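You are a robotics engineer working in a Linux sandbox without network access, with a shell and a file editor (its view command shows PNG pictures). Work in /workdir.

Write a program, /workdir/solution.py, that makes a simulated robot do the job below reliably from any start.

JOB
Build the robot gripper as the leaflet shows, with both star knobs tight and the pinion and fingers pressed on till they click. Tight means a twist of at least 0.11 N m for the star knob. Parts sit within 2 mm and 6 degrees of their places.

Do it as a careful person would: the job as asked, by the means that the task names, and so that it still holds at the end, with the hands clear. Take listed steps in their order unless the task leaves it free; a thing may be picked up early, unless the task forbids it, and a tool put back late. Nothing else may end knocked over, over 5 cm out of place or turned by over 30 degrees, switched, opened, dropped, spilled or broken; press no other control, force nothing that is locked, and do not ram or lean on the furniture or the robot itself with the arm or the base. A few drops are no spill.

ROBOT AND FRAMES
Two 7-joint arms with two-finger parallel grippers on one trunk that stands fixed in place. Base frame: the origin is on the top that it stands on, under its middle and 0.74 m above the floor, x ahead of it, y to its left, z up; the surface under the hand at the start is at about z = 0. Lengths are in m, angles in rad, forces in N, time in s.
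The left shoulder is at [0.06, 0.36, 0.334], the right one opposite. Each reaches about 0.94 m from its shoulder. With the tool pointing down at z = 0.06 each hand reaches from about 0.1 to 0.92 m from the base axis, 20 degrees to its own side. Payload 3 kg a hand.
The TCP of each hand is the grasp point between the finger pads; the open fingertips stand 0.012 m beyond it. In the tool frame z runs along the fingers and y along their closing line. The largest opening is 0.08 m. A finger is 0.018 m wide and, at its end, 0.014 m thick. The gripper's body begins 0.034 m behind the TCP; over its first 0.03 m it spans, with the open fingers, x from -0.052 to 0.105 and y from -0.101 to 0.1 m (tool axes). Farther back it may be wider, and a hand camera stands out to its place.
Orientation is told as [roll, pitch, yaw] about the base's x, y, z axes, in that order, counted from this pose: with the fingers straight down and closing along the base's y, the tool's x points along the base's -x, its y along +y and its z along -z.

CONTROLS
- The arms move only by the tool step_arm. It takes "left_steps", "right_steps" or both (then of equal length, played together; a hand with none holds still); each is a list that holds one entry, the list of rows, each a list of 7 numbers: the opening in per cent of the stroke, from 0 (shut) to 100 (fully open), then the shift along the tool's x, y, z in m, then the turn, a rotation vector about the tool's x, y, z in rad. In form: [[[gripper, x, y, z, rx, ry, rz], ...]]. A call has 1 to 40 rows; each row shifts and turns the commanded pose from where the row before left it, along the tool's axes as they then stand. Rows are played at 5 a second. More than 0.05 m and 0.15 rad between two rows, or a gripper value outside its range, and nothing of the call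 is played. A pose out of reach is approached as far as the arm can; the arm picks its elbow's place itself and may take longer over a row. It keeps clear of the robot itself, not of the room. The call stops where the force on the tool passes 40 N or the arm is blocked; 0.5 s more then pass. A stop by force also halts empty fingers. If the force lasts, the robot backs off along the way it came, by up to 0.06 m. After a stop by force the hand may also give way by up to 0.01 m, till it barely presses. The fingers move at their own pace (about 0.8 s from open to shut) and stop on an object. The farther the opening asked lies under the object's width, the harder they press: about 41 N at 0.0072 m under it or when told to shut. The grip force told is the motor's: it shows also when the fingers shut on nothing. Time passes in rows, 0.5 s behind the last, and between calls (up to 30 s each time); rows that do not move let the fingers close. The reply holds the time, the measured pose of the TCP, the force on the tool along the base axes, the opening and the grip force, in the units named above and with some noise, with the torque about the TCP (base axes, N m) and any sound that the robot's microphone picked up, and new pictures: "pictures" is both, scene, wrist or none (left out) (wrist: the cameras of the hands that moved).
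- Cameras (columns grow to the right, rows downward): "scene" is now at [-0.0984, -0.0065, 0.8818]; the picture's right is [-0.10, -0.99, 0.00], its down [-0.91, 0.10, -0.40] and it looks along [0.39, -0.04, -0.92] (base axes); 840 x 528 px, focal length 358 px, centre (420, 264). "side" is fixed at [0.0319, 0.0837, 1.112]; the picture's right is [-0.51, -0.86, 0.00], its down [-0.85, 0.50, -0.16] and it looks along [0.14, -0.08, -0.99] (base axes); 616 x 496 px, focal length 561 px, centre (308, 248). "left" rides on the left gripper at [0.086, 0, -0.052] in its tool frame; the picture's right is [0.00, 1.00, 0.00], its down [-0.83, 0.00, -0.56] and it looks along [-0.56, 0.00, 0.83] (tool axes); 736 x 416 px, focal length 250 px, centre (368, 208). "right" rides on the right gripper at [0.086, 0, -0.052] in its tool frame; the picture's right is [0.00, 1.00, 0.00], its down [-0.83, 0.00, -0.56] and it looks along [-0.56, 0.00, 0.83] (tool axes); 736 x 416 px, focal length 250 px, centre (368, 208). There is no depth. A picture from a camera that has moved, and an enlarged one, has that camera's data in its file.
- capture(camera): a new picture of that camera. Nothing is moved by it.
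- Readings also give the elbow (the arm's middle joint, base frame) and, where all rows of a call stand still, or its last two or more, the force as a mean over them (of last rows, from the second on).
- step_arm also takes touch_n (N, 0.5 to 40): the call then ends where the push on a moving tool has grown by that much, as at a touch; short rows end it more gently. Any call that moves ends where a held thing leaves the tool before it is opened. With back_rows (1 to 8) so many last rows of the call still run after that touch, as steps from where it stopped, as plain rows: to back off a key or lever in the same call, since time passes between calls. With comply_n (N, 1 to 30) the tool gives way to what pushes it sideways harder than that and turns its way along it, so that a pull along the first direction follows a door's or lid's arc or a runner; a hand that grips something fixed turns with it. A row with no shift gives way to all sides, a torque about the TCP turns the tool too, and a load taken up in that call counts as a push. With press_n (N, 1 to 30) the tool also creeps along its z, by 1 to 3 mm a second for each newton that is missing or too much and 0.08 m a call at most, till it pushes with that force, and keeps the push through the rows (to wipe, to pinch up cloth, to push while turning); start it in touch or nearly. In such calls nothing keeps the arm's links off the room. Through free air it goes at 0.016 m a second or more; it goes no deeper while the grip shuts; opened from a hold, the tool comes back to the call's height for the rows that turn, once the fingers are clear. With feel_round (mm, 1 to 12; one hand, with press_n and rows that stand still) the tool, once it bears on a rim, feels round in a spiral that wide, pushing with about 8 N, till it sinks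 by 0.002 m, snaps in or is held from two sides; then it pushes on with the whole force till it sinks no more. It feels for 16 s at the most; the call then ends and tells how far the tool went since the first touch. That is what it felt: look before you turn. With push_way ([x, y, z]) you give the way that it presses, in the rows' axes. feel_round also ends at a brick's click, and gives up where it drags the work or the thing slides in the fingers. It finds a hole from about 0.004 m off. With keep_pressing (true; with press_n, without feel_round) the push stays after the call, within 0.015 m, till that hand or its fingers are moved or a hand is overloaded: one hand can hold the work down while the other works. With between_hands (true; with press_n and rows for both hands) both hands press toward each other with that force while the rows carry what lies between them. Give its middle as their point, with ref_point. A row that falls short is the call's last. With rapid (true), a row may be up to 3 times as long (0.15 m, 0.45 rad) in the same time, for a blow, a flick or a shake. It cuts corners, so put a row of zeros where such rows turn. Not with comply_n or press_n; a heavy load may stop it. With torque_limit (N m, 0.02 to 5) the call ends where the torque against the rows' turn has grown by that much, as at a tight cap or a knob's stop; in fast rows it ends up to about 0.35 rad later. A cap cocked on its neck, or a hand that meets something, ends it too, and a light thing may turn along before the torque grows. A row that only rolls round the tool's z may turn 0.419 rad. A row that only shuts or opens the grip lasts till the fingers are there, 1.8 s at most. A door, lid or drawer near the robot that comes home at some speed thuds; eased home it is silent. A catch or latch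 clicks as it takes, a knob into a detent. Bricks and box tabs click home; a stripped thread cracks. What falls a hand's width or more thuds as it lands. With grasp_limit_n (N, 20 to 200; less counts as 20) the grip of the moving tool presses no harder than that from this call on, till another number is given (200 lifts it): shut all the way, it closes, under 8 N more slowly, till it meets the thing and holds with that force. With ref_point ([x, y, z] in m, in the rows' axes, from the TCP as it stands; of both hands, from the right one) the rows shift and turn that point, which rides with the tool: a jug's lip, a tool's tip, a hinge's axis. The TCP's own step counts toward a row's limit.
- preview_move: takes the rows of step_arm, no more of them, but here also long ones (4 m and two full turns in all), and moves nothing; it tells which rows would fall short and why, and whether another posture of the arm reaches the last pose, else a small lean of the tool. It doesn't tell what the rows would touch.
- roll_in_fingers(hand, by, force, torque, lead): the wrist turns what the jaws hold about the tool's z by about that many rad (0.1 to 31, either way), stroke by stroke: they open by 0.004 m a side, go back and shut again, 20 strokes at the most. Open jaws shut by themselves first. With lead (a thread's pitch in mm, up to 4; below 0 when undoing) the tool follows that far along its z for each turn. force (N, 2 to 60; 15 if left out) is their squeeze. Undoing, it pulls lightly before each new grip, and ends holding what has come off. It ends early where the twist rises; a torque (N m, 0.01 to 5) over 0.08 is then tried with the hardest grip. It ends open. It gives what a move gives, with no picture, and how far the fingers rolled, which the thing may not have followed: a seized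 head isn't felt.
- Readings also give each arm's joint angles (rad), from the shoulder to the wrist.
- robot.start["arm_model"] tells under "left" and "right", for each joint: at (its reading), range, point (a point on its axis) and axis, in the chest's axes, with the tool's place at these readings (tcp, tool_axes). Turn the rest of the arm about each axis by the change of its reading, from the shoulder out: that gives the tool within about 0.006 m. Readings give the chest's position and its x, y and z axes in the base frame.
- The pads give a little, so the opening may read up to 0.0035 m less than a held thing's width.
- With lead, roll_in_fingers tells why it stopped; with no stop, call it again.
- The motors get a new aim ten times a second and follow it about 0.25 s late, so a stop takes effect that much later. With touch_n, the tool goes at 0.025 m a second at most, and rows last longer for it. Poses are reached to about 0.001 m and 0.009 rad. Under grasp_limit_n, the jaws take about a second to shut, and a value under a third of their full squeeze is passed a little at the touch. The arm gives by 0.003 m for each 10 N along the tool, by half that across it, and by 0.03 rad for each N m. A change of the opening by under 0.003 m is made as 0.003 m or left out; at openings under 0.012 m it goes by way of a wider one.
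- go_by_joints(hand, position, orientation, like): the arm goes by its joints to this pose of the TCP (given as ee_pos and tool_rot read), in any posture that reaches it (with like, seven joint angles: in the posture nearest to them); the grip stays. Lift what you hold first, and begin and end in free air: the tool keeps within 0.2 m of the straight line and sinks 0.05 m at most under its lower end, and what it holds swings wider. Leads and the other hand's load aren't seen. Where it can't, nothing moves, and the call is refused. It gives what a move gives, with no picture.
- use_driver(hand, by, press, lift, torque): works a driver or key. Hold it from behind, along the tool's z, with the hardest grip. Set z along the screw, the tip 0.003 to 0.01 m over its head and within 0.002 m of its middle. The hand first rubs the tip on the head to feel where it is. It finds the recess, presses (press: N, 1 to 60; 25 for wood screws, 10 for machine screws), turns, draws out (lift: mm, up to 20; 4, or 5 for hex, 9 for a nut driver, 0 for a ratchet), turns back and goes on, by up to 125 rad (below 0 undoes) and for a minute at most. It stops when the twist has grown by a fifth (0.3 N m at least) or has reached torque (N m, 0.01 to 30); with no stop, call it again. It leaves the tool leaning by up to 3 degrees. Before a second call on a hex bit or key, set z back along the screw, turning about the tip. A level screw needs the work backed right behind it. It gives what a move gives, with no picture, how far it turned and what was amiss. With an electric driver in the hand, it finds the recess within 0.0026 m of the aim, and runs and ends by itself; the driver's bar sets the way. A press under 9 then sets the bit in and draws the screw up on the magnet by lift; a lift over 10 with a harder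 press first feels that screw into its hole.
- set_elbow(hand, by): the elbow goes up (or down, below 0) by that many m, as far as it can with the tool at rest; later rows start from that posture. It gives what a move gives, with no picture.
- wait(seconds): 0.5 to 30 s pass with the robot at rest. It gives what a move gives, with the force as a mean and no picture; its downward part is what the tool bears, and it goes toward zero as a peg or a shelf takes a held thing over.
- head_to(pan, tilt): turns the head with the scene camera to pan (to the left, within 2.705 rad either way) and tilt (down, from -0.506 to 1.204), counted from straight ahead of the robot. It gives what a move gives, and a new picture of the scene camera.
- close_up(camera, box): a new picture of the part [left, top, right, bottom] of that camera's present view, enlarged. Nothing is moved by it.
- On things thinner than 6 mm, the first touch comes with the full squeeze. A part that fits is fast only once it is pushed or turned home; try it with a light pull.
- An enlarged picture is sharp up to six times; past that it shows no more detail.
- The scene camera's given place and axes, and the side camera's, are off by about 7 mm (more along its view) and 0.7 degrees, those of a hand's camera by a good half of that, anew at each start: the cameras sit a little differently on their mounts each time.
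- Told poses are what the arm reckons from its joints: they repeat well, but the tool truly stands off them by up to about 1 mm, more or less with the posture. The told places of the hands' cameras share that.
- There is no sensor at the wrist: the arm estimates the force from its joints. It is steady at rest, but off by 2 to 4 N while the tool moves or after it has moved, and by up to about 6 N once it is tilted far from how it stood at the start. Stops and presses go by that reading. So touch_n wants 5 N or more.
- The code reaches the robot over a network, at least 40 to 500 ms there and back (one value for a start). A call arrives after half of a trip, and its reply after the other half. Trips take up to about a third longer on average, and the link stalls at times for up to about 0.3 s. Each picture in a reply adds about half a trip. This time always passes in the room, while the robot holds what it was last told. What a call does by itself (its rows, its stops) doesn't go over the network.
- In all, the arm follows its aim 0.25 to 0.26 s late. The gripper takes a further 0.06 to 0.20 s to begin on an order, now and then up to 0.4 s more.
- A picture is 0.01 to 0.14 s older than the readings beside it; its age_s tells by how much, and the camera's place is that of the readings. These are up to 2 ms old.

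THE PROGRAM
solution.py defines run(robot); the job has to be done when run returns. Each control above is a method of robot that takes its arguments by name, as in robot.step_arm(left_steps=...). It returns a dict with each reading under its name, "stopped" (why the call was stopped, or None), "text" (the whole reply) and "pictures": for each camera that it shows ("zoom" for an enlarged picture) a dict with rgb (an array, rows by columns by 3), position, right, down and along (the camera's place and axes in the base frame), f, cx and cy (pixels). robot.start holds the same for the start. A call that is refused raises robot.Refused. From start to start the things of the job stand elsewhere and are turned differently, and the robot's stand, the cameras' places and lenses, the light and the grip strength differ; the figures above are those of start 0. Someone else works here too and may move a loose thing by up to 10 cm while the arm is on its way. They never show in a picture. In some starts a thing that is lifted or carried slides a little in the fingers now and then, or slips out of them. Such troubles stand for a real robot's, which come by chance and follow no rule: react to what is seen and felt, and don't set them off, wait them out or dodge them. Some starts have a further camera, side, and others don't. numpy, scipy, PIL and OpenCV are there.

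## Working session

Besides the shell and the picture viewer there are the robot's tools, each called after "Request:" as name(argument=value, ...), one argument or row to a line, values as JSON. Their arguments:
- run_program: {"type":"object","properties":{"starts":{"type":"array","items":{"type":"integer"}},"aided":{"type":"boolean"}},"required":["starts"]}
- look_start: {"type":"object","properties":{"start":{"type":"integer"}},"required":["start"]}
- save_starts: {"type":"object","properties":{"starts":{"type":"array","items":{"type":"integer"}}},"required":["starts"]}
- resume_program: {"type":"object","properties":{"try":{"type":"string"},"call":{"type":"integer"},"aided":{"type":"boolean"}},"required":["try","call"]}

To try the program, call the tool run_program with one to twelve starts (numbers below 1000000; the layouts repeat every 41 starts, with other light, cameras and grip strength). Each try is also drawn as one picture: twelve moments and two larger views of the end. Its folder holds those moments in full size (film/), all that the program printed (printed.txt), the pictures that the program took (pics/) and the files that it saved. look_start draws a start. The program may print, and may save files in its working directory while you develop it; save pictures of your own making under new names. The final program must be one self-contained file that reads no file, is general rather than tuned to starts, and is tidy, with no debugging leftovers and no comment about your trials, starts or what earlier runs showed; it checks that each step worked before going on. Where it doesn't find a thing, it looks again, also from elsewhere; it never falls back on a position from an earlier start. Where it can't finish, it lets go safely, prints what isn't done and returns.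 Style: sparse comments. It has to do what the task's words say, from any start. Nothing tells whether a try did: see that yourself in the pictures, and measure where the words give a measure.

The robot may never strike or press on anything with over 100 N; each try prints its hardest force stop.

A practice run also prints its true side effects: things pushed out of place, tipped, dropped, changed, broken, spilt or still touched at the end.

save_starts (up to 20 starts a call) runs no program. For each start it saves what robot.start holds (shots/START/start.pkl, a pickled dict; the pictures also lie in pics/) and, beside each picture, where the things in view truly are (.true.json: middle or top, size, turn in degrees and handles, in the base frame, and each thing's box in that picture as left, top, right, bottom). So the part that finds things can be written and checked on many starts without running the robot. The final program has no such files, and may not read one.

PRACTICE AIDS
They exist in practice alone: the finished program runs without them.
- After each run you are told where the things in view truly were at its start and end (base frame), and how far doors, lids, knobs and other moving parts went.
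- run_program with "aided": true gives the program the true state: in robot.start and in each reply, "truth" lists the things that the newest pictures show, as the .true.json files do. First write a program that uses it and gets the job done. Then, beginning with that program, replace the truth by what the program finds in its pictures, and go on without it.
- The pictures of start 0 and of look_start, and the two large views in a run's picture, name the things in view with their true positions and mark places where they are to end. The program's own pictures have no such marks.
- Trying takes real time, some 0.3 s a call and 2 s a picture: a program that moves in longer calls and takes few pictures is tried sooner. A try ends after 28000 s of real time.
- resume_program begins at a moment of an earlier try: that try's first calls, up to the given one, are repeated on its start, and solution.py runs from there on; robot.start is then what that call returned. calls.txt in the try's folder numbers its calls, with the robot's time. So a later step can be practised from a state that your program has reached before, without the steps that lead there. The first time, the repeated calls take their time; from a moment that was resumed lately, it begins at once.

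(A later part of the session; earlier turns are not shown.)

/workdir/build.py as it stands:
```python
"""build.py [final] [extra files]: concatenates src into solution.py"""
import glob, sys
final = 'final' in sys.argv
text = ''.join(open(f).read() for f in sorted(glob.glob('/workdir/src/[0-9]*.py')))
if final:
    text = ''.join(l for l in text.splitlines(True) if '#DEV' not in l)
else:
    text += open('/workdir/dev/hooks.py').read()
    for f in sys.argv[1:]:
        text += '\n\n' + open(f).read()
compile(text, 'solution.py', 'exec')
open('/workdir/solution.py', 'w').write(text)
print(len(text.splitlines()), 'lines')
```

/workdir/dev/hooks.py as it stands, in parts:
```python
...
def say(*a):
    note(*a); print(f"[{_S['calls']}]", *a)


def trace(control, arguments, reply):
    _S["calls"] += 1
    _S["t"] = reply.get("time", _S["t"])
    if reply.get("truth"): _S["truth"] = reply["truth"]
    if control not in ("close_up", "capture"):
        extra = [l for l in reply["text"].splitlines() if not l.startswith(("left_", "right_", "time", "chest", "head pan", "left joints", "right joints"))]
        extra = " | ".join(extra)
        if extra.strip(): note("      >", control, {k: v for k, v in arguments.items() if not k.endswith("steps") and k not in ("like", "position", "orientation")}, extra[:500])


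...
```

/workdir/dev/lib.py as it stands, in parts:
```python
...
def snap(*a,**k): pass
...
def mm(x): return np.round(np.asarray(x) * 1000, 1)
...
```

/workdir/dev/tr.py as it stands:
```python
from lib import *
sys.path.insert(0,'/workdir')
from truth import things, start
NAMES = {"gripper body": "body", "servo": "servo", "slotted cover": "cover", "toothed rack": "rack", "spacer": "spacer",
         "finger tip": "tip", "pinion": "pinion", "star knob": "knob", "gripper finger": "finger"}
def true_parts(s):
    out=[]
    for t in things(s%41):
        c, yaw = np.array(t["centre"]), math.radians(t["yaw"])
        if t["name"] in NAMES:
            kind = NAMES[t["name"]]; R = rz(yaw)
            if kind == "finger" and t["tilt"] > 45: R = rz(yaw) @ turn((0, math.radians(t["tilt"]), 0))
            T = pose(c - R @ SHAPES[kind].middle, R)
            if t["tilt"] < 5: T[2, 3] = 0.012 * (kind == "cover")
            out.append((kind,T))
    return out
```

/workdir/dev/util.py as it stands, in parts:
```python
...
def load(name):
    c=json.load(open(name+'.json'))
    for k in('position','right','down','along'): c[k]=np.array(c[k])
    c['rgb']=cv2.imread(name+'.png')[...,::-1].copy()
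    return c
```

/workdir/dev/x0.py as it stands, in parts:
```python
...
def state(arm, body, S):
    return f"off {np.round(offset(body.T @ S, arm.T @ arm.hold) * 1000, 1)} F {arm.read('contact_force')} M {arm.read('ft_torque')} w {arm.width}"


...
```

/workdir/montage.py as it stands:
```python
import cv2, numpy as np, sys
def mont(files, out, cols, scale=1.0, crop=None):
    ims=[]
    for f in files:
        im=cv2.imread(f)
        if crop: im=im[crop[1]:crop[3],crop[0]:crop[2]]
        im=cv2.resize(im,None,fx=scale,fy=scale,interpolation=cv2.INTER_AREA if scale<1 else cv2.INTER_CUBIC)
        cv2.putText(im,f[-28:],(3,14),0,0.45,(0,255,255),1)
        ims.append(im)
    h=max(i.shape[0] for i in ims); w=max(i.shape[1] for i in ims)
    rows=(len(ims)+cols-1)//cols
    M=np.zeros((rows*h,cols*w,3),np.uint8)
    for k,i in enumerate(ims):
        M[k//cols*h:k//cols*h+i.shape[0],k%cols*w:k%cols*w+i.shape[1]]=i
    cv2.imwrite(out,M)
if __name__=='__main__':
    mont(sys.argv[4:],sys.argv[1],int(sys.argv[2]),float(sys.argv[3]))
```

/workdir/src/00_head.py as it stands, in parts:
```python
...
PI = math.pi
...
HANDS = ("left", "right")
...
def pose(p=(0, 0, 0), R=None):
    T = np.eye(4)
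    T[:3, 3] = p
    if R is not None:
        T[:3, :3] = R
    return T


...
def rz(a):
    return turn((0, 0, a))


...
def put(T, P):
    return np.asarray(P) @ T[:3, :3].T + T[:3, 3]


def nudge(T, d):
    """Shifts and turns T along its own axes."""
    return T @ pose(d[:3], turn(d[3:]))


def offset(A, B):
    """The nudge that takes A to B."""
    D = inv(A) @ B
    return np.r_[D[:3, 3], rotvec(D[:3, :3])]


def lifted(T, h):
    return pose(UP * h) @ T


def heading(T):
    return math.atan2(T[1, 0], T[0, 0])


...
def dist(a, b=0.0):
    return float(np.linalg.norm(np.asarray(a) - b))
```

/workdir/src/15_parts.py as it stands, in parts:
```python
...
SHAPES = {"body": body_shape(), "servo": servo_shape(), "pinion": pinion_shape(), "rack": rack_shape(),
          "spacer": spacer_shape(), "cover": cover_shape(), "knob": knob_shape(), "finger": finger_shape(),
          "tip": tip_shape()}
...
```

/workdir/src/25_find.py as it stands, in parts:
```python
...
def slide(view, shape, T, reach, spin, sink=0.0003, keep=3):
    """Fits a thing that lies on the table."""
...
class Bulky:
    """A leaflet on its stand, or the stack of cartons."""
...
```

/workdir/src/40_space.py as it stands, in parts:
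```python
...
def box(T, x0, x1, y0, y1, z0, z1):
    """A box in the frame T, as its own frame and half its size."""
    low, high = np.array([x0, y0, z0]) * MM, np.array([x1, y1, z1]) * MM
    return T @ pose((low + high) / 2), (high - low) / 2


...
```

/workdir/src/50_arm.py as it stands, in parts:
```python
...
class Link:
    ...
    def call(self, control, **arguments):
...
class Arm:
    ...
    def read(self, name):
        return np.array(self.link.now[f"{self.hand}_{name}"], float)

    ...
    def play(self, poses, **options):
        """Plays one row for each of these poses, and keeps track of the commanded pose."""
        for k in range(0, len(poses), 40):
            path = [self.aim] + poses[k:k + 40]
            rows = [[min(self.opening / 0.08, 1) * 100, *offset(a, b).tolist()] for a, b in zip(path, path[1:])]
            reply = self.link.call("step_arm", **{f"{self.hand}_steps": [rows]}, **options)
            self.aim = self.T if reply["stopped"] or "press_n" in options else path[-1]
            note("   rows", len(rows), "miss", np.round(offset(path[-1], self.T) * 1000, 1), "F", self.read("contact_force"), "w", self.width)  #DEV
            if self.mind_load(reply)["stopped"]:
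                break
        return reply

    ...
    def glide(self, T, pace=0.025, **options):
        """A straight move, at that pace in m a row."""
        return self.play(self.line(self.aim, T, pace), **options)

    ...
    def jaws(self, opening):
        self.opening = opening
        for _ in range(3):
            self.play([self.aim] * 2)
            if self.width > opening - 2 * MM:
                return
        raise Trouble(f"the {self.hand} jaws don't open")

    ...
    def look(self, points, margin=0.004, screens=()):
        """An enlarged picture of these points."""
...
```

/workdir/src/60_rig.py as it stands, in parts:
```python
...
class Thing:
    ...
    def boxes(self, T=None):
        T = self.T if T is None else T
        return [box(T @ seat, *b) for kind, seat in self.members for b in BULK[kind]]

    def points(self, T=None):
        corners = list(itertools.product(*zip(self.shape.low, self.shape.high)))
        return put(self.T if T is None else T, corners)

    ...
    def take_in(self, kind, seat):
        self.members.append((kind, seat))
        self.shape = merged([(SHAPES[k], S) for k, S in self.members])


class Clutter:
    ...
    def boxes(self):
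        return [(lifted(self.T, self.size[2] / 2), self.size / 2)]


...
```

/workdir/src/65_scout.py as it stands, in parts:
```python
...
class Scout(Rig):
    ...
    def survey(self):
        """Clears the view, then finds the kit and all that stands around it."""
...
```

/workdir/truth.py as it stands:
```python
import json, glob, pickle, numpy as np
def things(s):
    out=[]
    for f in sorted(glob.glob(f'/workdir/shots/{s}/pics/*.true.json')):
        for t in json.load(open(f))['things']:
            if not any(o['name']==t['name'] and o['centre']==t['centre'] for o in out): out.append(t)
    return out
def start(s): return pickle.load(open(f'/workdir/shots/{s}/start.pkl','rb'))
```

Request:
run_program(
  starts=[2,26,6],
)

```text
start 2: the program ran to its end; ended at 30 s after 19 calls; force stops 0; side effects: none; picture: runs/016_start2/film.png
truly, at the start (base frame, m): gripper body middle [0.283, -0.503, 0.03], turned 133.0 degrees; servo middle [0.153, -0.629, 0.021], turned -34.0 degrees; slotted cover middle [0.433, -0.725, 0.015], turned -93.0 degrees; toothed rack middle [0.382, -0.386, 0.018], turned -98.0 degrees; spacer middle [0.461, -0.234, 0.009], turned 142.0 degrees; finger tip middle [0.417, -0.549, 0.014], turned -140.0 degrees; toothed rack middle [0.447, -0.297, 0.018], turned -124.0 degrees; spacer middle [0.457, -0.525, 0.009], turned 128.0 degrees; finger tip middle [0.304, -0.692, 0.014], turned 25.0 degrees; pinion middle [0.146, -0.266, 0.004], turned -154.0 degrees; star knob middle [0.076, -0.54, 0.007], turned -5.0 degrees; gripper finger middle [0.125, -0.735, 0.007], turned 97.0 degrees; star knob middle [0.257, -0.613, 0.007], turned 137.0 degrees; gripper finger middle [0.298, -0.787, 0.007], turned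 4.0 degrees; leaflet middle [0.605, -0.538, 0.133], turned -95.0 degrees; gearbox cover middle [0.4, 0.075, 0.012], turned -85.0 degrees
truly, at the end (base frame, m): gripper body middle [0.283, -0.503, 0.03], turned 133.0 degrees; servo middle [0.153, -0.629, 0.021], turned -34.0 degrees; slotted cover middle [0.433, -0.725, 0.015], turned -93.0 degrees; toothed rack middle [0.382, -0.386, 0.018], turned -98.0 degrees; spacer middle [0.461, -0.234, 0.009], turned 142.0 degrees; finger tip middle [0.417, -0.549, 0.014], turned -140.0 degrees; toothed rack middle [0.447, -0.297, 0.018], turned -124.0 degrees; spacer middle [0.457, -0.525, 0.009], turned 128.0 degrees; finger tip middle [0.304, -0.692, 0.014], turned 25.0 degrees; pinion middle [0.146, -0.266, 0.004], turned -154.0 degrees; star knob middle [0.076, -0.54, 0.007], turned -5.0 degrees; gripper finger middle [0.125, -0.735, 0.007], turned 97.0 degrees; star knob middle [0.257, -0.613, 0.007], turned 137.0 degrees; gripper finger middle [0.298, -0.787, 0.007], turned 4.0 degrees; leaflet middle [0.605, -0.538, 0.133], turned -95.0 degrees; planet carrier middle [0.32, 0.34, 0.014], turned -70.0 degrees
[8] bulky leaflet scene 0.94 [0.504 0.205] 0
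[8] bulky leaflet scene 0.88 [ 0.502 -0.533] -5
[('body', 0.63), ('cover', 0.84), ('finger', 0.6), ('finger', 0.62), ('knob', 0.47), ('knob', 0.69), ('pinion', 0.75), ('rack', 0.65), ('rack', 0.75), ('servo', 0.5), ('spacer', 0.76), ('spacer', 0.78), ('tip', 0.35), ('tip', 0.76), ('tip', 0.77)]

start 26: the program ran to its end; ended at 26 s after 16 calls; force stops 0; side effects: none; picture: runs/016_start26/film.png
truly, at the start (base frame, m): gripper body middle [0.235, 0.212, 0.03], turned 85.0 degrees; servo middle [0.43, 0.046, 0.021], turned -20.0 degrees; slotted cover middle [0.425, -0.335, 0.015], turned -90.0 degrees; toothed rack middle [0.396, -0.144, 0.018], turned 82.0 degrees; finger tip middle [0.354, -0.202, 0.014], turned 97.0 degrees; toothed rack middle [0.261, -0.279, 0.018], turned 31.0 degrees; spacer middle [0.324, -0.129, 0.009], turned -5.0 degrees; finger tip middle [0.288, -0.066, 0.014], turned -126.0 degrees; pinion middle [0.202, 0.058, 0.004], turned 16.0 degrees; star knob middle [0.251, 0.02, 0.007], turned 166.0 degrees; gripper finger middle [0.145, -0.169, 0.007], turned -139.0 degrees; star knob middle [0.268, -0.429, 0.007], turned 144.0 degrees; gripper finger middle [0.495, -0.328, 0.007], turned 169.0 degrees; carton of orange filament middle [0.46, -0.626, 0.105], turned -85.0 degrees; carton of grey filament middle [0.46, -0.62, 0.035], turned -92.0 degrees; leaflet middle [0.624, -0.15, 0.133], turned -90.0 degrees
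truly, at the end (base frame, m): gripper body middle [0.235, 0.212, 0.03], turned 85.0 degrees; servo middle [0.43, 0.046, 0.021], turned -20.0 degrees; slotted cover middle [0.425, -0.335, 0.015], turned -90.0 degrees; toothed rack middle [0.396, -0.144, 0.018], turned 82.0 degrees; finger tip middle [0.354, -0.202, 0.014], turned 97.0 degrees; toothed rack middle [0.261, -0.279, 0.018], turned 31.0 degrees; spacer middle [0.324, -0.129, 0.009], turned -5.0 degrees; finger tip middle [0.288, -0.066, 0.014], turned -126.0 degrees; pinion middle [0.202, 0.058, 0.004], turned 16.0 degrees; star knob middle [0.251, 0.02, 0.007], turned 166.0 degrees; gripper finger middle [0.145, -0.169, 0.007], turned -139.0 degrees; star knob middle [0.268, -0.429, 0.007], turned 144.0 degrees; gripper finger middle [0.495, -0.328, 0.007], turned 169.0 degrees; carton of orange filament middle [0.46, -0.626, 0.105], turned -85.0 degrees; carton of grey filament middle [0.46, -0.62, 0.035], turned -92.0 degrees; gearbox cover middle [0.4, 0.475, 0.012], turned -85.0 degrees
[7] bulky carton scene 1.3 [ 0.456 -0.63 ] -1
[7] bulky leaflet left 0.96 [0.508 0.613] 0
[7] bulky leaflet scene 0.92 [ 0.521 -0.157] 1
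[('body', 0.73), ('cover', 0.85), ('finger', 0.7), ('finger', 0.78), ('knob', 0.7), ('pinion', 0.69), ('rack', 0.47), ('rack', 0.55), ('servo', 0.74), ('spacer', 0.33), ('spacer', 0.37), ('spacer', 0.38), ('spacer', 0.39), ('spacer', 0.76), ('tip', 0.68), ('tip', 0.7)]

start 6: the program ran to its end; ended at 32 s after 19 calls; force stops 0; side effects: none; picture: runs/016_start6/film.png
truly, at the start (base frame, m): gripper body middle [0.349, -0.149, 0.03], turned 111.0 degrees; servo middle [0.244, 0.062, 0.021], turned 160.0 degrees; slotted cover middle [0.379, -0.32, 0.015], turned -87.0 degrees; toothed rack middle [0.265, -0.305, 0.018], turned 43.0 degrees; spacer middle [0.17, 0.07, 0.009], turned 72.0 degrees; finger tip middle [0.224, -0.18, 0.014], turned 66.0 degrees; toothed rack middle [0.316, -0.024, 0.018], turned 150.0 degrees; spacer middle [0.373, 0.11, 0.009], turned -98.0 degrees; finger tip middle [0.296, -0.44, 0.014], turned -65.0 degrees; pinion middle [0.281, 0.12, 0.004], turned -58.0 degrees; star knob middle [0.187, -0.12, 0.007], turned 13.0 degrees; gripper finger middle [0.236, -0.449, 0.007], turned -20.0 degrees; star knob middle [0.37, -0.429, 0.007], turned -38.0 degrees; gripper finger middle [0.168, -0.263, 0.007], turned -169.0 degrees; carton of orange filament middle [0.41, -0.626, 0.105], turned -85.0 degrees; leaflet middle [0.539, -0.213, 0.133], turned -88.0 degrees
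truly, at the end (base frame, m): gripper body middle [0.349, -0.149, 0.03], turned 111.0 degrees; servo middle [0.244, 0.062, 0.021], turned 160.0 degrees; slotted cover middle [0.379, -0.32, 0.015], turned -87.0 degrees; toothed rack middle [0.265, -0.305, 0.018], turned 43.0 degrees; spacer middle [0.17, 0.07, 0.009], turned 72.0 degrees; finger tip middle [0.224, -0.18, 0.014], turned 66.0 degrees; toothed rack middle [0.316, -0.024, 0.018], turned 150.0 degrees; spacer middle [0.373, 0.11, 0.009], turned -98.0 degrees; finger tip middle [0.296, -0.44, 0.014], turned -65.0 degrees; pinion middle [0.281, 0.12, 0.004], turned -58.0 degrees; star knob middle [0.187, -0.12, 0.007], turned 13.0 degrees; gripper finger middle [0.236, -0.449, 0.007], turned -20.0 degrees; star knob middle [0.37, -0.429, 0.007], turned -38.0 degrees; gripper finger middle [0.168, -0.263, 0.007], turned -169.0 degrees; carton of orange filament middle [0.41, -0.626, 0.105], turned -85.0 degrees; carton of grey filament middle [0.41, -0.62, 0.035], turned -92.0 degrees
[8] bulky carton right 1.22 [ 0.408 -0.62 ] -5
[8] bulky leaflet scene 0.96 [ 0.434 -0.235] 2
[8] bulky leaflet left 0.92 [0.46  0.603] 1
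[('body', 0.67), ('cover', 0.83), ('finger', 0.59), ('finger', 0.67), ('knob', 0.61), ('knob', 0.68), ('pinion', 0.67), ('rack', 0.48), ('rack', 0.54), ('servo', 0.59), ('spacer', 0.4), ('spacer', 0.62), ('spacer', 0.63), ('tip', 0.6), ('tip', 0.63)]
```

```bash
cd /workdir && cat > dev/t24.py <<'E'
from tr import *
for d in sys.argv[1:]:
    s=int(d.split('start')[1]); S=pickle.load(open(d+'/survey.pkl','rb'))
    tp=true_parts(s); print(d, len(tp))
    im=np.full((800,1800,3),255,np.uint8)
    def px(P): return np.round(np.c_[900-np.asarray(P)[:,1]*1000,720-np.asarray(P)[:,0]*1000]).astype(np.int32)
    def dr(b,c):
        T,h=b; cv2.polylines(im,[cv2.convexHull(px(put(T,np.array(list(itertools.product((-1,1),repeat=3)))*h)))],True,c,1)
    for kind,T,merit,rough in S['things']:
        m=put(T,SHAPES[kind].middle)
        c=[(dist(put(U,SHAPES[k].middle),m),U) for k,U in tp if k==kind]
        e,U=min(c,key=lambda x:x[0])
        print('  ',kind,round(merit,2),rough,m,mm(m-put(U,SHAPES[kind].middle)),'rot',np.degrees(offset(U,T)[3:]).round(0))
        for b in Thing(kind,T).boxes(): dr(b,(0,0,255))
    for k,U in tp:
        for b in Thing(k,U).boxes(): dr(b,(0,160,0))
    for t in things(s%41):
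        if t['name'] not in NAMES:
            sx,sy,sz=np.array(t['size'])*500
            dr(box(pose((*t['centre'][:2],0),rz(math.radians(t['yaw']))),-sx,sx,-sy,sy,0,1),(0,160,0))
    for T,size in S['clutter']:
        for b in Clutter(T,size).boxes(): dr(b,(255,0,0))
    for k,T,r in S['bulky']:
        for b in Bulky(k,(*T[:2,3],heading(T))).boxes(): dr(b,(255,0,255))
    cv2.imwrite(f'v/map{s}.png',im)
E
cd dev && cd .. && python dev/t24.py runs/016_start2 runs/016_start26 runs/016_start6; cat runs/016_start26/log.txt | cut -c1-200; ls runs/016_start26/pics
```

```text
runs/016_start2 14
   spacer 0.78 True [ 0.454 -0.239  0.009] [-7.2 -4.7 -0. ] rot [  -0.   -0. -142.]
   rack 0.75 True [ 0.44  -0.301  0.018] [-6.6 -4.3 -0.2] rot [0. 0. 0.]
   rack 0.65 True [ 0.375 -0.391  0.018] [-6.7 -4.9  0.1] rot [0. 0. 0.]
   spacer 0.76 True [ 0.45  -0.53   0.009] [-7.  -5.3 -0. ] rot [  -0.   -0. -128.]
   tip 0.77 True [ 0.298 -0.699  0.014] [-6.4 -6.7 -0. ] rot [ 0.  0. -2.]
   tip 0.76 True [ 0.41  -0.555  0.014] [-7.  -5.6 -0.1] rot [  0.   0. 179.]
   pinion 0.75 True [ 0.139 -0.271  0.004] [-7.2 -5.4 -0.1] rot [-176.   36.    0.]
   tip 0.35 False [0.236 0.458 0.014] [-180.8 1006.6   -0. ] rot [  0.   0. -44.]
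   body 0.63 False [ 0.283 -0.514  0.024] [ -0.1 -11.2  -6.6] rot [0. 0. 0.]
   cover 0.84 False [ 0.433 -0.735  0.006] [  0.1 -10.3  -8.4] rot [  -0.   -0. -180.]
   servo 0.5 False [ 0.156 -0.639  0.019] [  2.7 -10.1  -1.6] rot [0. 0. 0.]
   knob 0.69 False [ 0.257 -0.622  0.006] [ 0.1 -9.1 -0.1] rot [127. 128.  -0.]
   knob 0.47 False [ 0.079 -0.551  0.006] [  3.  -11.   -0.2] rot [-48. 174.   0.]
   finger 0.6 False [ 0.128 -0.742  0.007] [ 2.6 -7.4 -0.4] rot [-0. -0. -0.]
   finger 0.62 False [ 0.299 -0.793  0.007] [ 0.8 -6.3 -0.5] rot [-1. -0. -0.]
runs/016_start26 13
   rack 0.47 True [ 0.392 -0.151  0.018] [-4.2 -7.4 -0.4] rot [ 0.  0. -0.]
   spacer 0.76 True [ 0.32  -0.136  0.009] [-4.3 -7.3  0. ] rot [0. 0. 5.]
   knob 0.7 True [0.247 0.013 0.006] [-4.3 -7.1 -0.1] rot [  -0.   -0. -152.]
   tip 0.68 True [ 0.284 -0.073  0.014] [-3.7 -7.2 -0.1] rot [  -0.   -0. -178.]
   pinion 0.69 True [0.198 0.051 0.004] [-4.4 -6.8 -0. ] rot [  0. 180.  -0.]
   finger 0.78 True [ 0.142 -0.176  0.007] [-3.5 -7.  -0. ] rot [-0. -0. -0.]
   rack 0.55 True [ 0.257 -0.287  0.018] [-3.5 -7.9 -0.3] rot [0. 0. 0.]
   tip 0.7 True [ 0.35  -0.209  0.014] [-3.6 -7.4 -0.1] rot [ 0.  0. -2.]
   servo 0.74 True [0.425 0.039 0.02 ] [-4.8 -7.2 -0.4] rot [0. 0. 0.]
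   spacer 0.39 True [ 0.237 -0.305  0.006] [ -86.9 -175.6   -3.2] rot [ 36. -84.  31.]
   body 0.73 False [0.233 0.216 0.026] [-1.7  4.3 -4.6] rot [0. 0. 0.]
   spacer 0.37 False [0.297 0.366 0.006] [-26.7 494.7  -3.2] rot [ 11. -89.   5.]
   spacer 0.33 False [0.296 0.425 0.006] [-28.3 554.4  -3.2] rot [ 42. -82.  37.]
   cover 0.85 False [ 0.421 -0.332  0.005] [-4.1  3.1 -9.2] rot [  -0.   -0. -180.]
   spacer 0.38 False [ 0.264 -0.429  0.006] [ -60.  -299.8   -3.2] rot [110. -26. 108.]
   finger 0.7 False [ 0.486 -0.328  0.006] [-8.5  0.1 -1. ] rot [-1. -0. -0.]
runs/016_start6 14
   servo 0.59 True [0.241 0.042 0.021] [ -3.5 -20.5  -0.2] rot [ 0.  0. -0.]
   pinion 0.67 True [0.277 0.099 0.004] [ -3.6 -20.8  -0.1] rot [-99. 150.   0.]
   rack 0.54 True [ 0.311 -0.044  0.018] [ -4.6 -20.   -0.2] rot [ 0.  0. -0.]
   spacer 0.62 True [0.368 0.088 0.009] [ -4.7 -21.9  -0. ] rot [ 0.  0. 98.]
   spacer 0.63 True [0.167 0.051 0.009] [ -2.6 -19.4  -0. ] rot [  0.   0. -72.]
   knob 0.68 True [ 0.182 -0.138  0.006] [ -4.9 -18.   -0.1] rot [ 0.  0. 28.]
   tip 0.63 True [ 0.218 -0.198  0.014] [ -5.5 -18.1  -0. ] rot [0. 0. 1.]
   rack 0.48 True [ 0.259 -0.323  0.018] [ -6.1 -18.4  -0. ] rot [ 0.  0. -0.]
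   finger 0.67 True [ 0.162 -0.28   0.007] [ -5.9 -17.5  -0.2] rot [ 0. -0.  0.]
   body 0.67 False [ 0.352 -0.153  0.019] [  3.4  -4.1 -11.7] rot [ 0.  0. -0.]
   cover 0.83 False [ 0.382 -0.323  0.004] [  2.7  -3.4 -10.6] rot [  -0.   -0. -179.]
   knob 0.61 False [ 0.37  -0.434  0.006] [ 0.3 -5.1 -0.2] rot [ 0.  0. 91.]
   finger 0.59 False [ 0.24  -0.454  0.007] [ 3.7 -5.1 -0.4] rot [-0. -0. -0.]
   tip 0.6 False [ 0.298 -0.445  0.014] [ 2.1 -5.1 -0.2] rot [  -0.   -0. -178.]
   spacer 0.4 False [ 0.319 -0.528  0.006] [ 149.5 -597.8   -3.3] rot [ 88. -52.  85.]
[1 t1]    rows 3 miss [ 0.3  0.1 -0.   0.  -2.   0. ] F [ 0.5  0.1 -1.8] w 0.08
[2 t3]    rows 5 miss [ 0.3 -0.1  0.3  0.  -2.   0. ] F [-0.1  1.1 -0.5] w 0.08
[3 t6]    swing left [ 0.7  -0.45  0.   -2.35  0.    1.4   0.8 ] miss 0.019 0.6 
[4 t8]    swing right [-0.7  -0.45  0.   -2.35  0.    1.4   0.8 ] miss 0.023 0.6 
[7 t9]   refit carton 1.19 [  1.   4. -25.]
[7 t9] bulky carton scene 1.3 [ 0.456 -0.63 ] -1
[7 t9]   refit leaflet 0.9 [-2.  2. -5.]
[7 t9] bulky leaflet left 0.96 [0.508 0.613] 0
[7 t9]   refit leaflet 0.88 [-4.  0. 10.]
[7 t9] bulky leaflet scene 0.92 [ 0.521 -0.157] 1
[7 t9]   seen body 0.64 [0.232 0.204 0.031] up [0. 0. 1.] 85
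[7 t9]   seen cover 0.79 [ 0.422 -0.343  0.012] up [0. 0. 1.] 90
[8 t9]   seen servo 0.73 [0.425 0.039 0.02 ] up [0. 0. 1.] -20
[8 t9]   seen pinion 0.67 [0.198 0.051 0.004] up [-0.  0. -1.] -164
[8 t9]   seen rack 0.47 [ 0.392 -0.151  0.018] up [0. 0. 1.] 82
[8 t9]   seen spacer 0.76 [ 0.32  -0.136  0.009] up [0. 0. 1.] 0
[8 t9]   seen knob 0.7 [0.247 0.013 0.006] up [0. 0. 1.] 14
[8 t9]   seen finger 0.39 [ 0.156 -0.164  0.028] up [0. 0. 1.] -139
[8 t9]   seen tip 0.68 [ 0.284 -0.073  0.014] up [0. 0. 1.] 56
[8 t9]   seen tip 0.65 [ 0.35  -0.21   0.014] up [0. 0. 1.] 96
[9 t9]   seen pinion 0.69 [0.198 0.051 0.004] up [-0.  0. -1.] -164
[9 t9]   seen rack 0.54 [ 0.257 -0.287  0.018] up [0. 0. 1.] 31
[9 t9]   seen finger 0.78 [ 0.142 -0.176  0.007] up [-0.994  0.    -0.113] 41
[10 t9]   seen rack 0.55 [ 0.257 -0.287  0.018] up [0. 0. 1.] 31
[10 t9]   seen finger 0.65 [ 0.49  -0.335  0.007] up [-0.994  0.    -0.113] -11
[10 t9]   seen tip 0.7 [ 0.35  -0.209  0.014] up [0. 0. 1.] 95
[11 t9]   seen servo 0.74 [0.425 0.039 0.02 ] up [0. 0. 1.] -20
[13 t9]   seen spacer 0.39 [ 0.237 -0.305  0.006] up [0.998 0.065 0.   ] -52
[13 t9]   seen body 0.73 [0.233 0.216 0.026] up [0. 0. 1.] 85
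[14 t9]   seen spacer 0.37 [0.297 0.366 0.006] up [0.998 0.065 0.   ] -85
[14 t9]   seen spacer 0.33 [0.296 0.425 0.006] up [0.998 0.065 0.   ] -44
[14 t9]   seen cover 0.85 [ 0.421 -0.332  0.005] up [0. 0. 1.] 90
[15 t9]   seen spacer 0.38 [ 0.264 -0.429  0.006] up [0.998 0.065 0.   ] 54
[16 t9]   seen finger 0.7 [ 0.486 -0.328  0.006] up [-0.994  0.    -0.113] -10
[16 t9] cpu 14.812269597
000_left.json
000_left.png
000_right.json
000_right.png
000_scene.json
000_scene.png
000_side.json
000_side.png
006_scene.json
006_scene.png
007_left.json
007_left.png
008_right.json
008_right.png
009_zoom.json
009_zoom.png
010_zoom.json
010_zoom.png
012_zoom.json
012_zoom.png
013_zoom.json
013_zoom.png
014_zoom.json
014_zoom.png
016_zoom.json
016_zoom.png
017_zoom.json
017_zoom.png
018_zoom.json
018_zoom.png
019_zoom.json
019_zoom.png
```

```bash
cd /workdir && python montage.py v/m.png 3 0.7 runs/016_start26/pics/0{06_scene,07_left,08_right,09_zoom,10_zoom,12_zoom,13_zoom,14_zoom,16_zoom,17_zoom,18_zoom,19_zoom}.png
```

```text
(no output)
```

View /workdir/v/m.png

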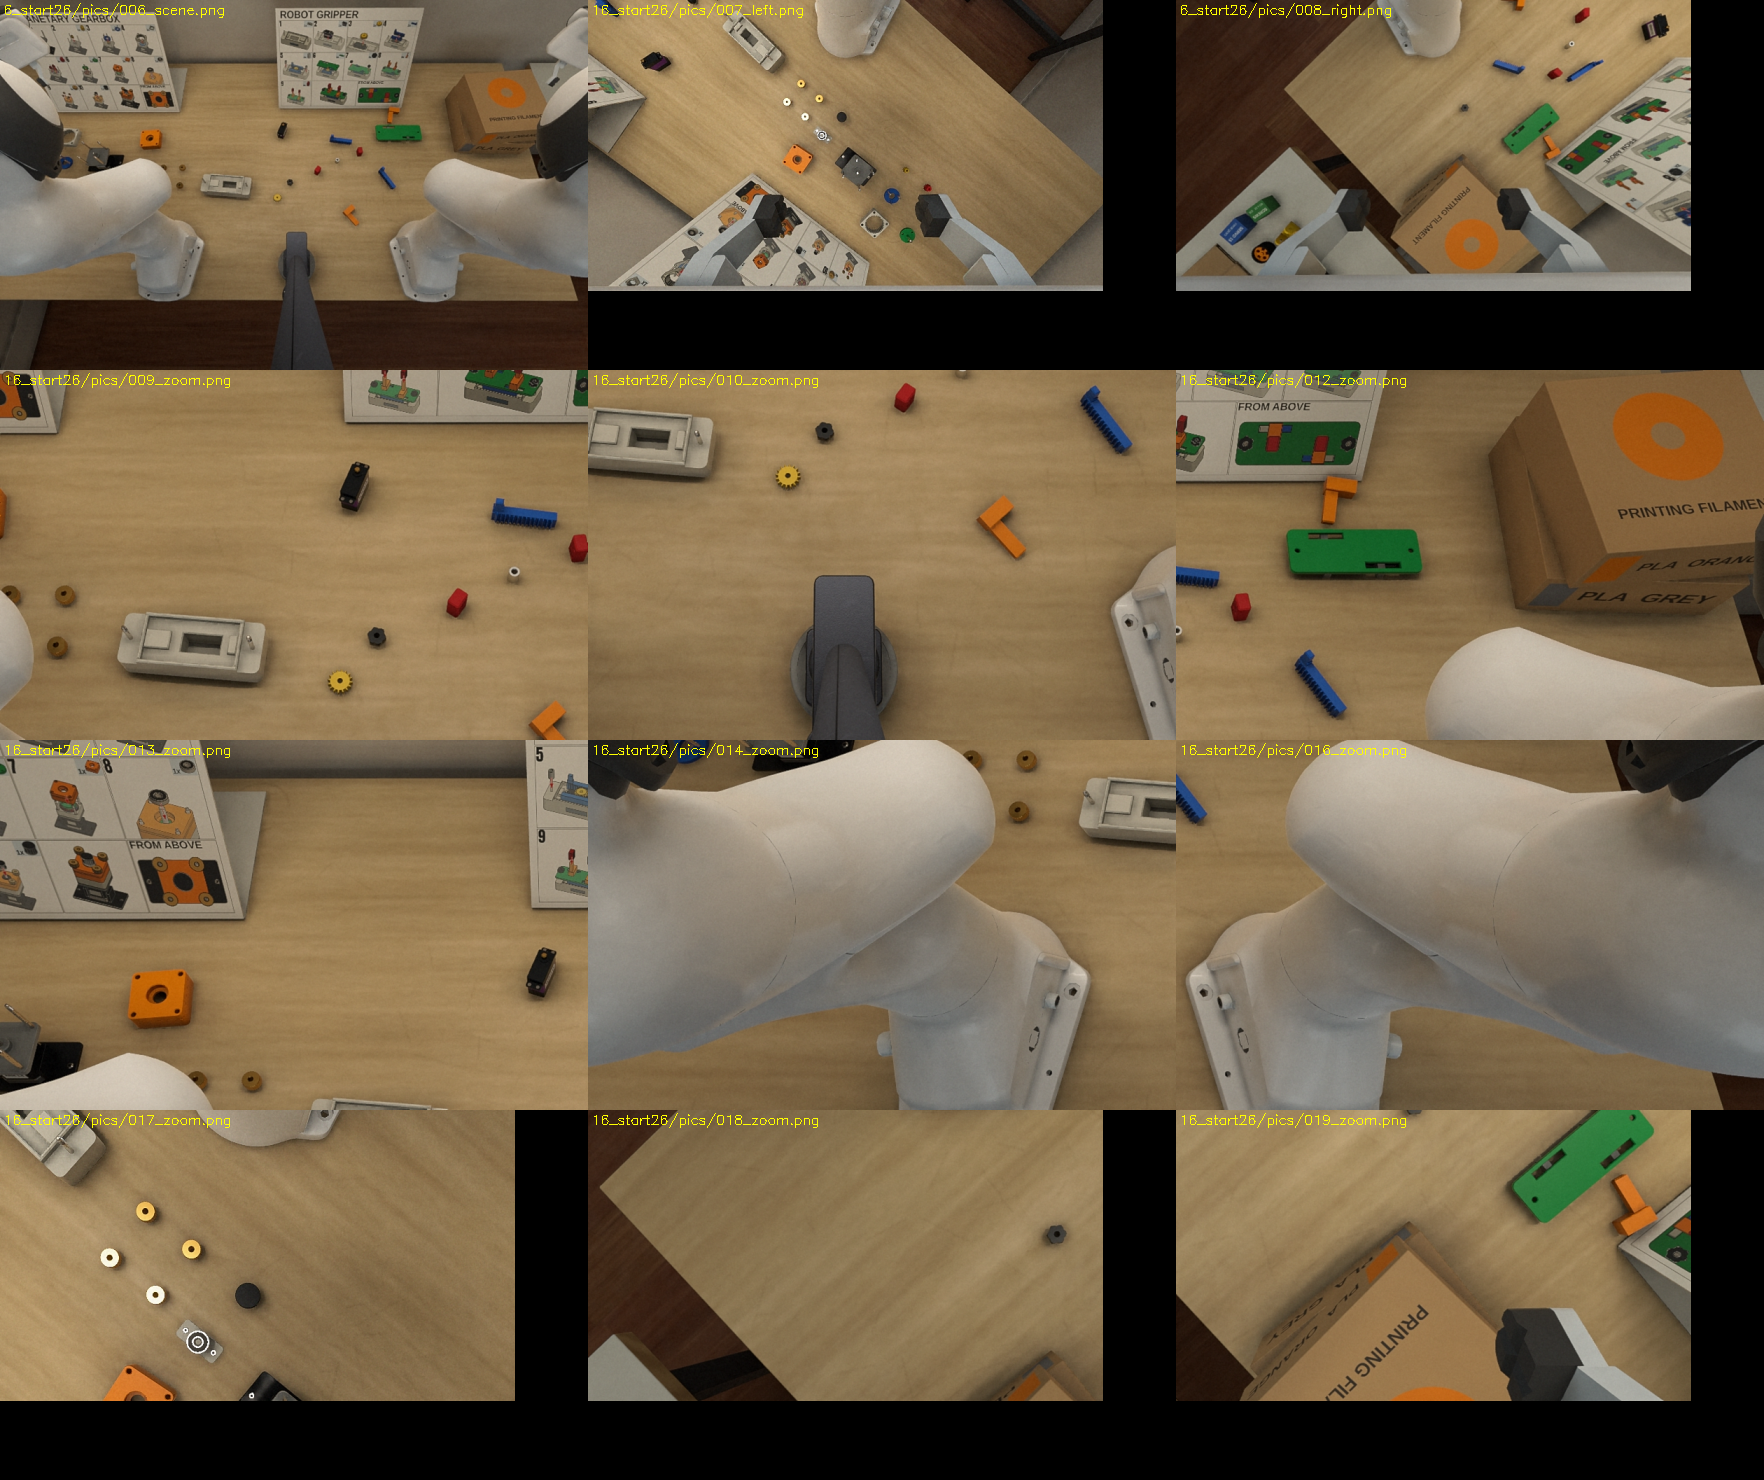

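View /workdir/v/map26.png

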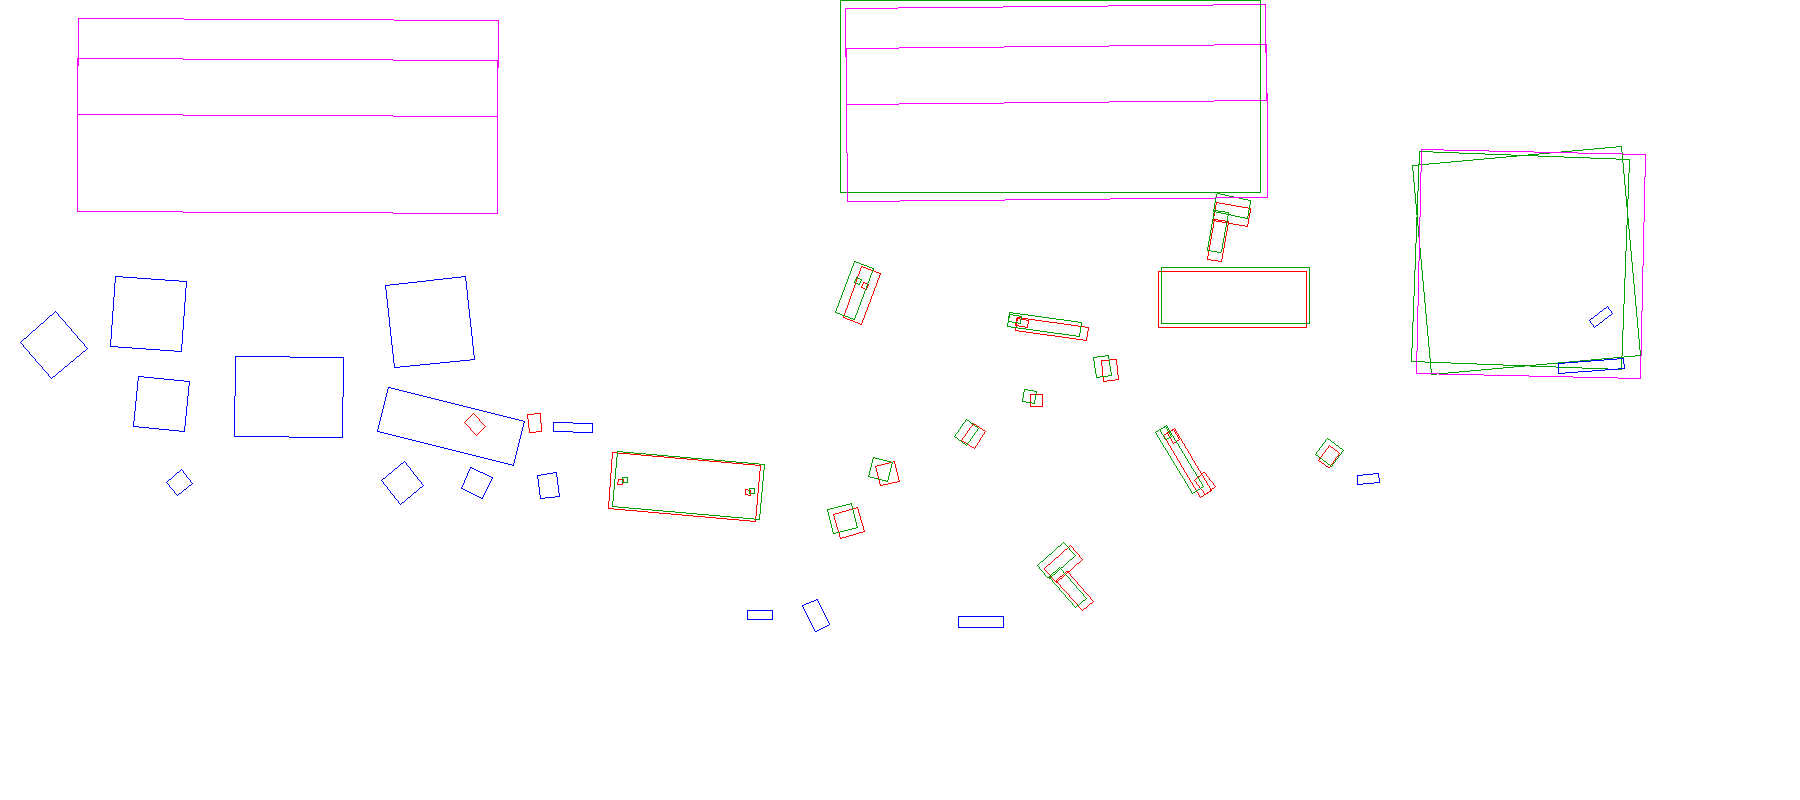

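```bash
cd /workdir && for d in runs/014* runs/015*; do echo $d; ls $d/state.pkl; grep -n "knob set\| roll" $d/log.txt | cut -c1-420; done; tail -12 runs/015_start149/calls.txt | cut -c1-200
```

```text
runs/014_start66
runs/014_start66/state.pkl
211:[184 t302] knob set
212:[185 t365]       > roll_in_fingers {'hand': 'left', 'by': 31, 'force': 15, 'torque': 0.15, 'lead': 0.8} fingers rolled: 21.118 | strokes: 7
213:[185 t365]  roll off [  4.    1.1   2.8 -13.3 -10.4 863. ] F [-0.4 -1.3 -0.4] M [ 0.16  0.09 -0.12] w 0.0308 fingers rolled: 21.118 | strokes: 7
214:[187 t425]       > roll_in_fingers {'hand': 'left', 'by': 31, 'force': 15, 'torque': 0.15, 'lead': 0.8} fingers rolled: 16.057 | strokes: 6
215:[187 t425]  roll off [  4.2   1.4   1.3 -15.9 -11.1 498.9] F [ 0.1 -2.4 -1.8] M [ 0.31 -0.01  0.07] w 0.0296 fingers rolled: 16.057 | strokes: 6
216:[189 t461]       > roll_in_fingers {'hand': 'left', 'by': 31, 'force': 15, 'torque': 0.15, 'lead': 0.8} heard: snap | fingers rolled: 3.334 | strokes: 4 | stopped: the twist at the wrist rose to the torque asked for
217:[189 t461]  roll off [    5.6     5.7     1.4    10.9   -15.7 -3117. ] F [-0.1 -1.7 -0.9] M [ 0.36 -0.05  0.12] w 0.0296 heard: snap | fingers rolled: 3.334 | strokes: 4 | stopped: the twist at the wrist rose to the torque asked for
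runs/014_start9
runs/015_start125
runs/015_start130
runs/015_start149
5 9.6 s go_by_joints
6 11.1 s head_to
7 11.5 s close_up
8 12.0 s close_up
9 12.6 s close_up
10 13.1 s close_up
11 13.7 s close_up
12 14.2 s close_up
13 18.2 s go_by_joints
14 18.6 s capture
15 22.3 s go_by_joints
16 22.6 s capturels: cannot access 'runs/014_start9/state.pkl': No such file or directory
ls: cannot access 'runs/015_start125/state.pkl': No such file or directory
ls: cannot access 'runs/015_start130/state.pkl': No such file or directory
ls: cannot access 'runs/015_start149/state.pkl': No such file or directory
```

```bash
cd /workdir && cp runs/014_start66/state.pkl dev/state66.pkl && python - <<'E'
import pickle
d=pickle.load(open('/workdir/dev/state66.pkl','rb'))
import numpy as np
np.set_printoptions(precision=4,suppress=True)
print(d['hand'],d['body'],d['S'],d['hold'])
st={k:(np.array(v).tolist() if k in('body','S','hold','mounts') else v) for k,v in d.items() if k!='members'}
st['members']=[(k,np.round(T,6).tolist()) for k,T in d['members']]
open('/workdir/dev/x4s.py','w').write('ST='+repr(st)+'\n')
E
sed -n 195,213p runs/014_start66/log.txt | cut -c1-250; tail -12 runs/014_start66/calls.txt
cat > dev/x4.py <<'E'
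def tell(r):
    return " | ".join(l for l in r["text"].splitlines() if not l.startswith(("left_", "right_", "time", "chest", "head pan", "left joints", "right joints")))[:330]


def run(robot):
    rig = Scout(robot)
    arm = rig.arms[HANDS.index(ST["hand"])]
    arm.mount = np.array(ST["mounts"][HANDS.index(ST["hand"])])
    body = Thing("body", np.array(ST["body"]))
    for k, T in ST["members"][1:]: body.take_in(k, np.array(T))
    S = np.array(ST["S"])
    def see():
        v = arm.look(body.points())
        T, q = slide(v, body.shape, body.T, 0.003, 0.1)
        snap("b", v, [(body.shape, T)])
        say("  body", round(q, 2), mm(offset(body.T, T)), "tcp", mm(offset(body.T @ S, arm.T)[:3]), "q7", round(arm.q[6], 2))
    see()
    for stroke in range(9):
        arm.jaws(0.03)
        room = arm.q[6] + 2.6
        back = math.floor(room / (PI / 3)) * PI / 3
        n = max(1, math.ceil(back / 0.4))
        arm.play([nudge(arm.aim, (0, 0, 0, 0, 0, -back * k / n)) for k in range(1, n + 1)])
        arm.opening = 0
        arm.play([arm.aim] * 2)
        r = arm.play([arm.aim] * 6, press_n=16)
        say("pressed", arm.width, arm.read("contact_force"), arm.read("ft_torque"), mm(offset(body.T @ S, arm.T)[:3]), tell(r))
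        ahead = 2.6 - arm.q[6]
        T0 = arm.T
        n = math.ceil(ahead / 0.15)
        r = arm.play([nudge(arm.aim, (0, 0, 0, 0, 0, ahead * k / n)) for k in range(1, n + 1)], press_n=16, torque_limit=0.14)
        say("turned", arm.width, arm.read("contact_force"), arm.read("ft_torque"), mm(offset(body.T @ S, arm.T)[:3]), "q7", round(arm.q[6], 2), tell(r))
        see()
        if r["stopped"]:
            r = rig.link.call("wait", seconds=1)
            say("wait", arm.read("contact_force"), arm.read("ft_torque"))
            break
    arm.jaws(0.03)
    r = rig.link.call("wait", seconds=1)
    say("wait", arm.read("contact_force"), arm.read("ft_torque"))
    see()
    arm.aim = arm.T
    arm.glide(lifted(arm.aim, 0.07))
    see()
E
python build.py dev/x4s.py dev/x4.py
```

```text
left [[ 0.9971  0.076   0.      0.4016]
 [-0.076   0.9971  0.     -0.104 ]
 [ 0.      0.      1.      0.0005]
 [ 0.      0.      0.      1.    ]] [[ 0.5   -0.866  0.     0.064]
 [ 0.866  0.5    0.     0.   ]
 [ 0.     0.     1.     0.053]
 [ 0.     0.     0.     1.   ]] [[-0.9999  0.0131 -0.      0.0004]
 [ 0.0131  0.9999  0.0019 -0.0007]
 [ 0.      0.0019 -1.      0.0139]
 [ 0.      0.      0.      1.    ]]
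[172 t284] pick knob left 0.16 [-2.22 -1.14 -0.    0.    0.    8.61]
[173 t286]    rows 5 miss [-0.4  0.2 -0.1 -2.  -0.   0.1] F [ 0.1 -1.9 -1.2] w 0.0304
[174 t286]   low 0.21 [ 1.61  0.1   0.    0.    0.   15.22] joint [-0.63  0.04  1.32  0.    0.   19.43] z 1.32
[175 t288]    rows 2 miss [-0.3  0.3 -0.2 -2.  -0.   0.1] F [ 0.2 -1.7 -1.1] w 0.0183
[176 t288]   width 0.0183 shut 0.17 [ 0.52 -0.48 -0.    0.08  0.01 -6.47] hold [-0.44 -0.71  1.12 -1.92  0.02 13.11]
[177 t290]    rows 3 miss [-0.8 -0.   0.1 -2.  -0.   0.1] F [ 0.4 -2.5 -0.7] w 0.0183
[178 t292]    swing left [-0.65  0.5  -0.22 -1.96  0.16  2.44 -1.15] miss 0.017 1.6 
[179 t292]   held 0.21 [-1.3   0.39 -0.09  0.   -0.14  9.59]
[180 t292]   body 0.46 [ 0.79 -2.03 -0.19  0.    0.   -3.25]
[181 t296]    rows 6 miss [-0.1 -0.4 -0.3 -1.1  0.   2.6] F [-0.8 -0.6  2.1] w 0.0183
[182 t296]   low 0.38 [-0.22 -0.05  0.    0.    0.    0.14] joint [-0.09  0.03  0.13  0.    0.    0.39] z 0.53
[183 t299]    rows 3 miss [-0.4 -0.4  0.8 -1.1  0.   3. ] F [-0.7 -0.7  1.4] w 0.0183
[183 t299]   over off [ 0.4 -0.4  8.2  1.1 -0.  -3. ] F [-0.7 -0.7  1.4] M [0.13 0.09 0.01] w 0.0183
[184 t302]       > step_arm {'touch_n': 5} stopped in row 10 (left hand): the force on the tool changed by as much as was asked; the commanded pose now lies on the row's line, as far along as the tool got
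[184 t302]    rows 11 miss [-0.7 -0.3 -3.5 -3.1  2.   3. ] F [ 0.4 -0.6  1.4] w 0.0187
[184 t302]   in off [ 0.6 -0.3  5.5  3.1  2.  -3. ] F [ 0.4 -0.6  1.4] M [0.05 0.22 0.04] w 0.0187 stopped in row 10 (left hand): the force on the tool changed by as much as was asked; the commanded pose now lies on the row's line, as far along as th
[184 t302] knob set
[185 t365]       > roll_in_fingers {'hand': 'left', 'by': 31, 'force': 15, 'torque': 0.15, 'lead': 0.8} fingers rolled: 21.118 | strokes: 7
[185 t365]  roll off [  4.    1.1   2.8 -13.3 -10.4 863. ] F [-0.4 -1.3 -0.4] M [ 0.16  0.09 -0.12] w 0.0308 fingers rolled: 21.118 | strokes: 7
182 296.2 s close_up
183 298.8 s step_arm
184 301.6 s step_arm
185 364.6 s roll_in_fingers
186 364.9 s close_up
187 425.2 s roll_in_fingers
188 425.6 s close_up
189 461.4 s roll_in_fingers
190 461.7 s close_up
191 463.1 s step_arm
192 464.4 s step_arm
193 464.7 s close_up
1430 lines
```

Request:
resume_program(
  try="014_start66",
  call=185,
)

```text
start 66: the program ran to its end; ended at 388 s after 15 calls; force stops 0; side effects: none; picture: runs/017_start66/film.png
truly, at the start (base frame, m): gripper body middle [0.403, -0.102, 0.03], turned -5.0 degrees; servo middle [0.26, 0.26, 0.021], turned 31.0 degrees; slotted cover middle [0.423, -0.233, 0.015], turned -92.0 degrees; toothed rack middle [0.271, 0.112, 0.018], turned -22.0 degrees; spacer middle [0.23, 0.001, 0.009], turned -39.0 degrees; finger tip middle [0.205, -0.152, 0.014], turned -165.0 degrees; toothed rack middle [0.338, 0.028, 0.018], turned 50.0 degrees; spacer middle [0.26, -0.074, 0.009], turned 111.0 degrees; finger tip middle [0.225, -0.292, 0.014], turned -57.0 degrees; pinion middle [0.188, 0.208, 0.004], turned -87.0 degrees; star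 knob middle [0.384, -0.031, 0.007], turned 2.0 degrees; gripper finger middle [0.155, 0.055, 0.007], turned 86.0 degrees; star knob middle [0.165, -0.142, 0.007], turned 10.0 degrees; gripper finger middle [0.227, -0.392, 0.007], turned -45.0 degrees; leaflet middle [0.625, -0.076, 0.133], turned -88.0 degrees; carton of orange filament middle [0.46, -0.526, 0.105], turned -85.0 degrees
truly, at the end (base frame, m): gripper body middle [0.404, -0.1, 0.03], turned -5.0 degrees; servo middle [0.394, -0.099, 0.025], turned -5.0 degrees; slotted cover middle [0.404, -0.1, 0.051], turned -5.0 degrees; toothed rack middle [0.406, -0.083, 0.048], turned 175.0 degrees; spacer middle [0.34, -0.095, 0.039], turned -51.0 degrees; finger tip middle [0.205, -0.152, 0.014], turned -165.0 degrees; toothed rack middle [0.403, -0.118, 0.048], turned -4.0 degrees; spacer middle [0.468, -0.106, 0.039], turned 135.0 degrees; finger tip middle [0.225, -0.292, 0.014], turned -57.0 degrees; pinion middle [0.404, -0.1, 0.045], turned -119.0 degrees; star knob middle [0.384, -0.031, 0.007], turned 2.0 degrees; gripper finger middle [0.155, 0.055, 0.007], turned 86.0 degrees; star knob middle [0.467, -0.106, 0.061], turned -121.0 degrees; gripper finger middle [0.227, -0.392, 0.007], turned -45.0 degrees; leaflet middle [0.625, -0.076, 0.133], turned -88.0 degrees; carton of orange filament middle [0.46, -0.526, 0.105], turned -85.0 degrees
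[3]   body 0.37 [2.  1.5 0.3 0.  0.  9.7] tcp [ 3.7  2.1 16.5] q7 3.84
[7] pressed 0.0183 [-4.6  2.2 16.4] [ 0.26  0.09 -0.08] [ 3.5  1.5 16.1] 
[8] turned 0.0183 [ 1.3 -1.6 -2.2] [0.19 0.19 0.07] [ 3.9  0.7 15.5] q7 -0.71 stopped in row 6 (left hand): the torque grew by the amount asked; the commanded pose is now the measured one
[9]   body 0.39 [2.5 0.9 0.1 0.  0.  0. ] tcp [ 3.9  0.7 15.5] q7 -0.71
[10] wait [ 0.8 -2.1 -2.2] [0.14 0.12 0.07]
[12] wait [ 0.2 -1.5 -2.2] [0.17 0.14 0.04]
[13]   body 0.39 [2.4 0.9 0.1 0.  0.  0.3] tcp [ 3.9  0.7 15.5] q7 -0.71
[15]   body 0.39 [2.3 0.7 0.3 0.  0.  1. ] tcp [ 3.3  0.6 85.4] q7 -0.75
```

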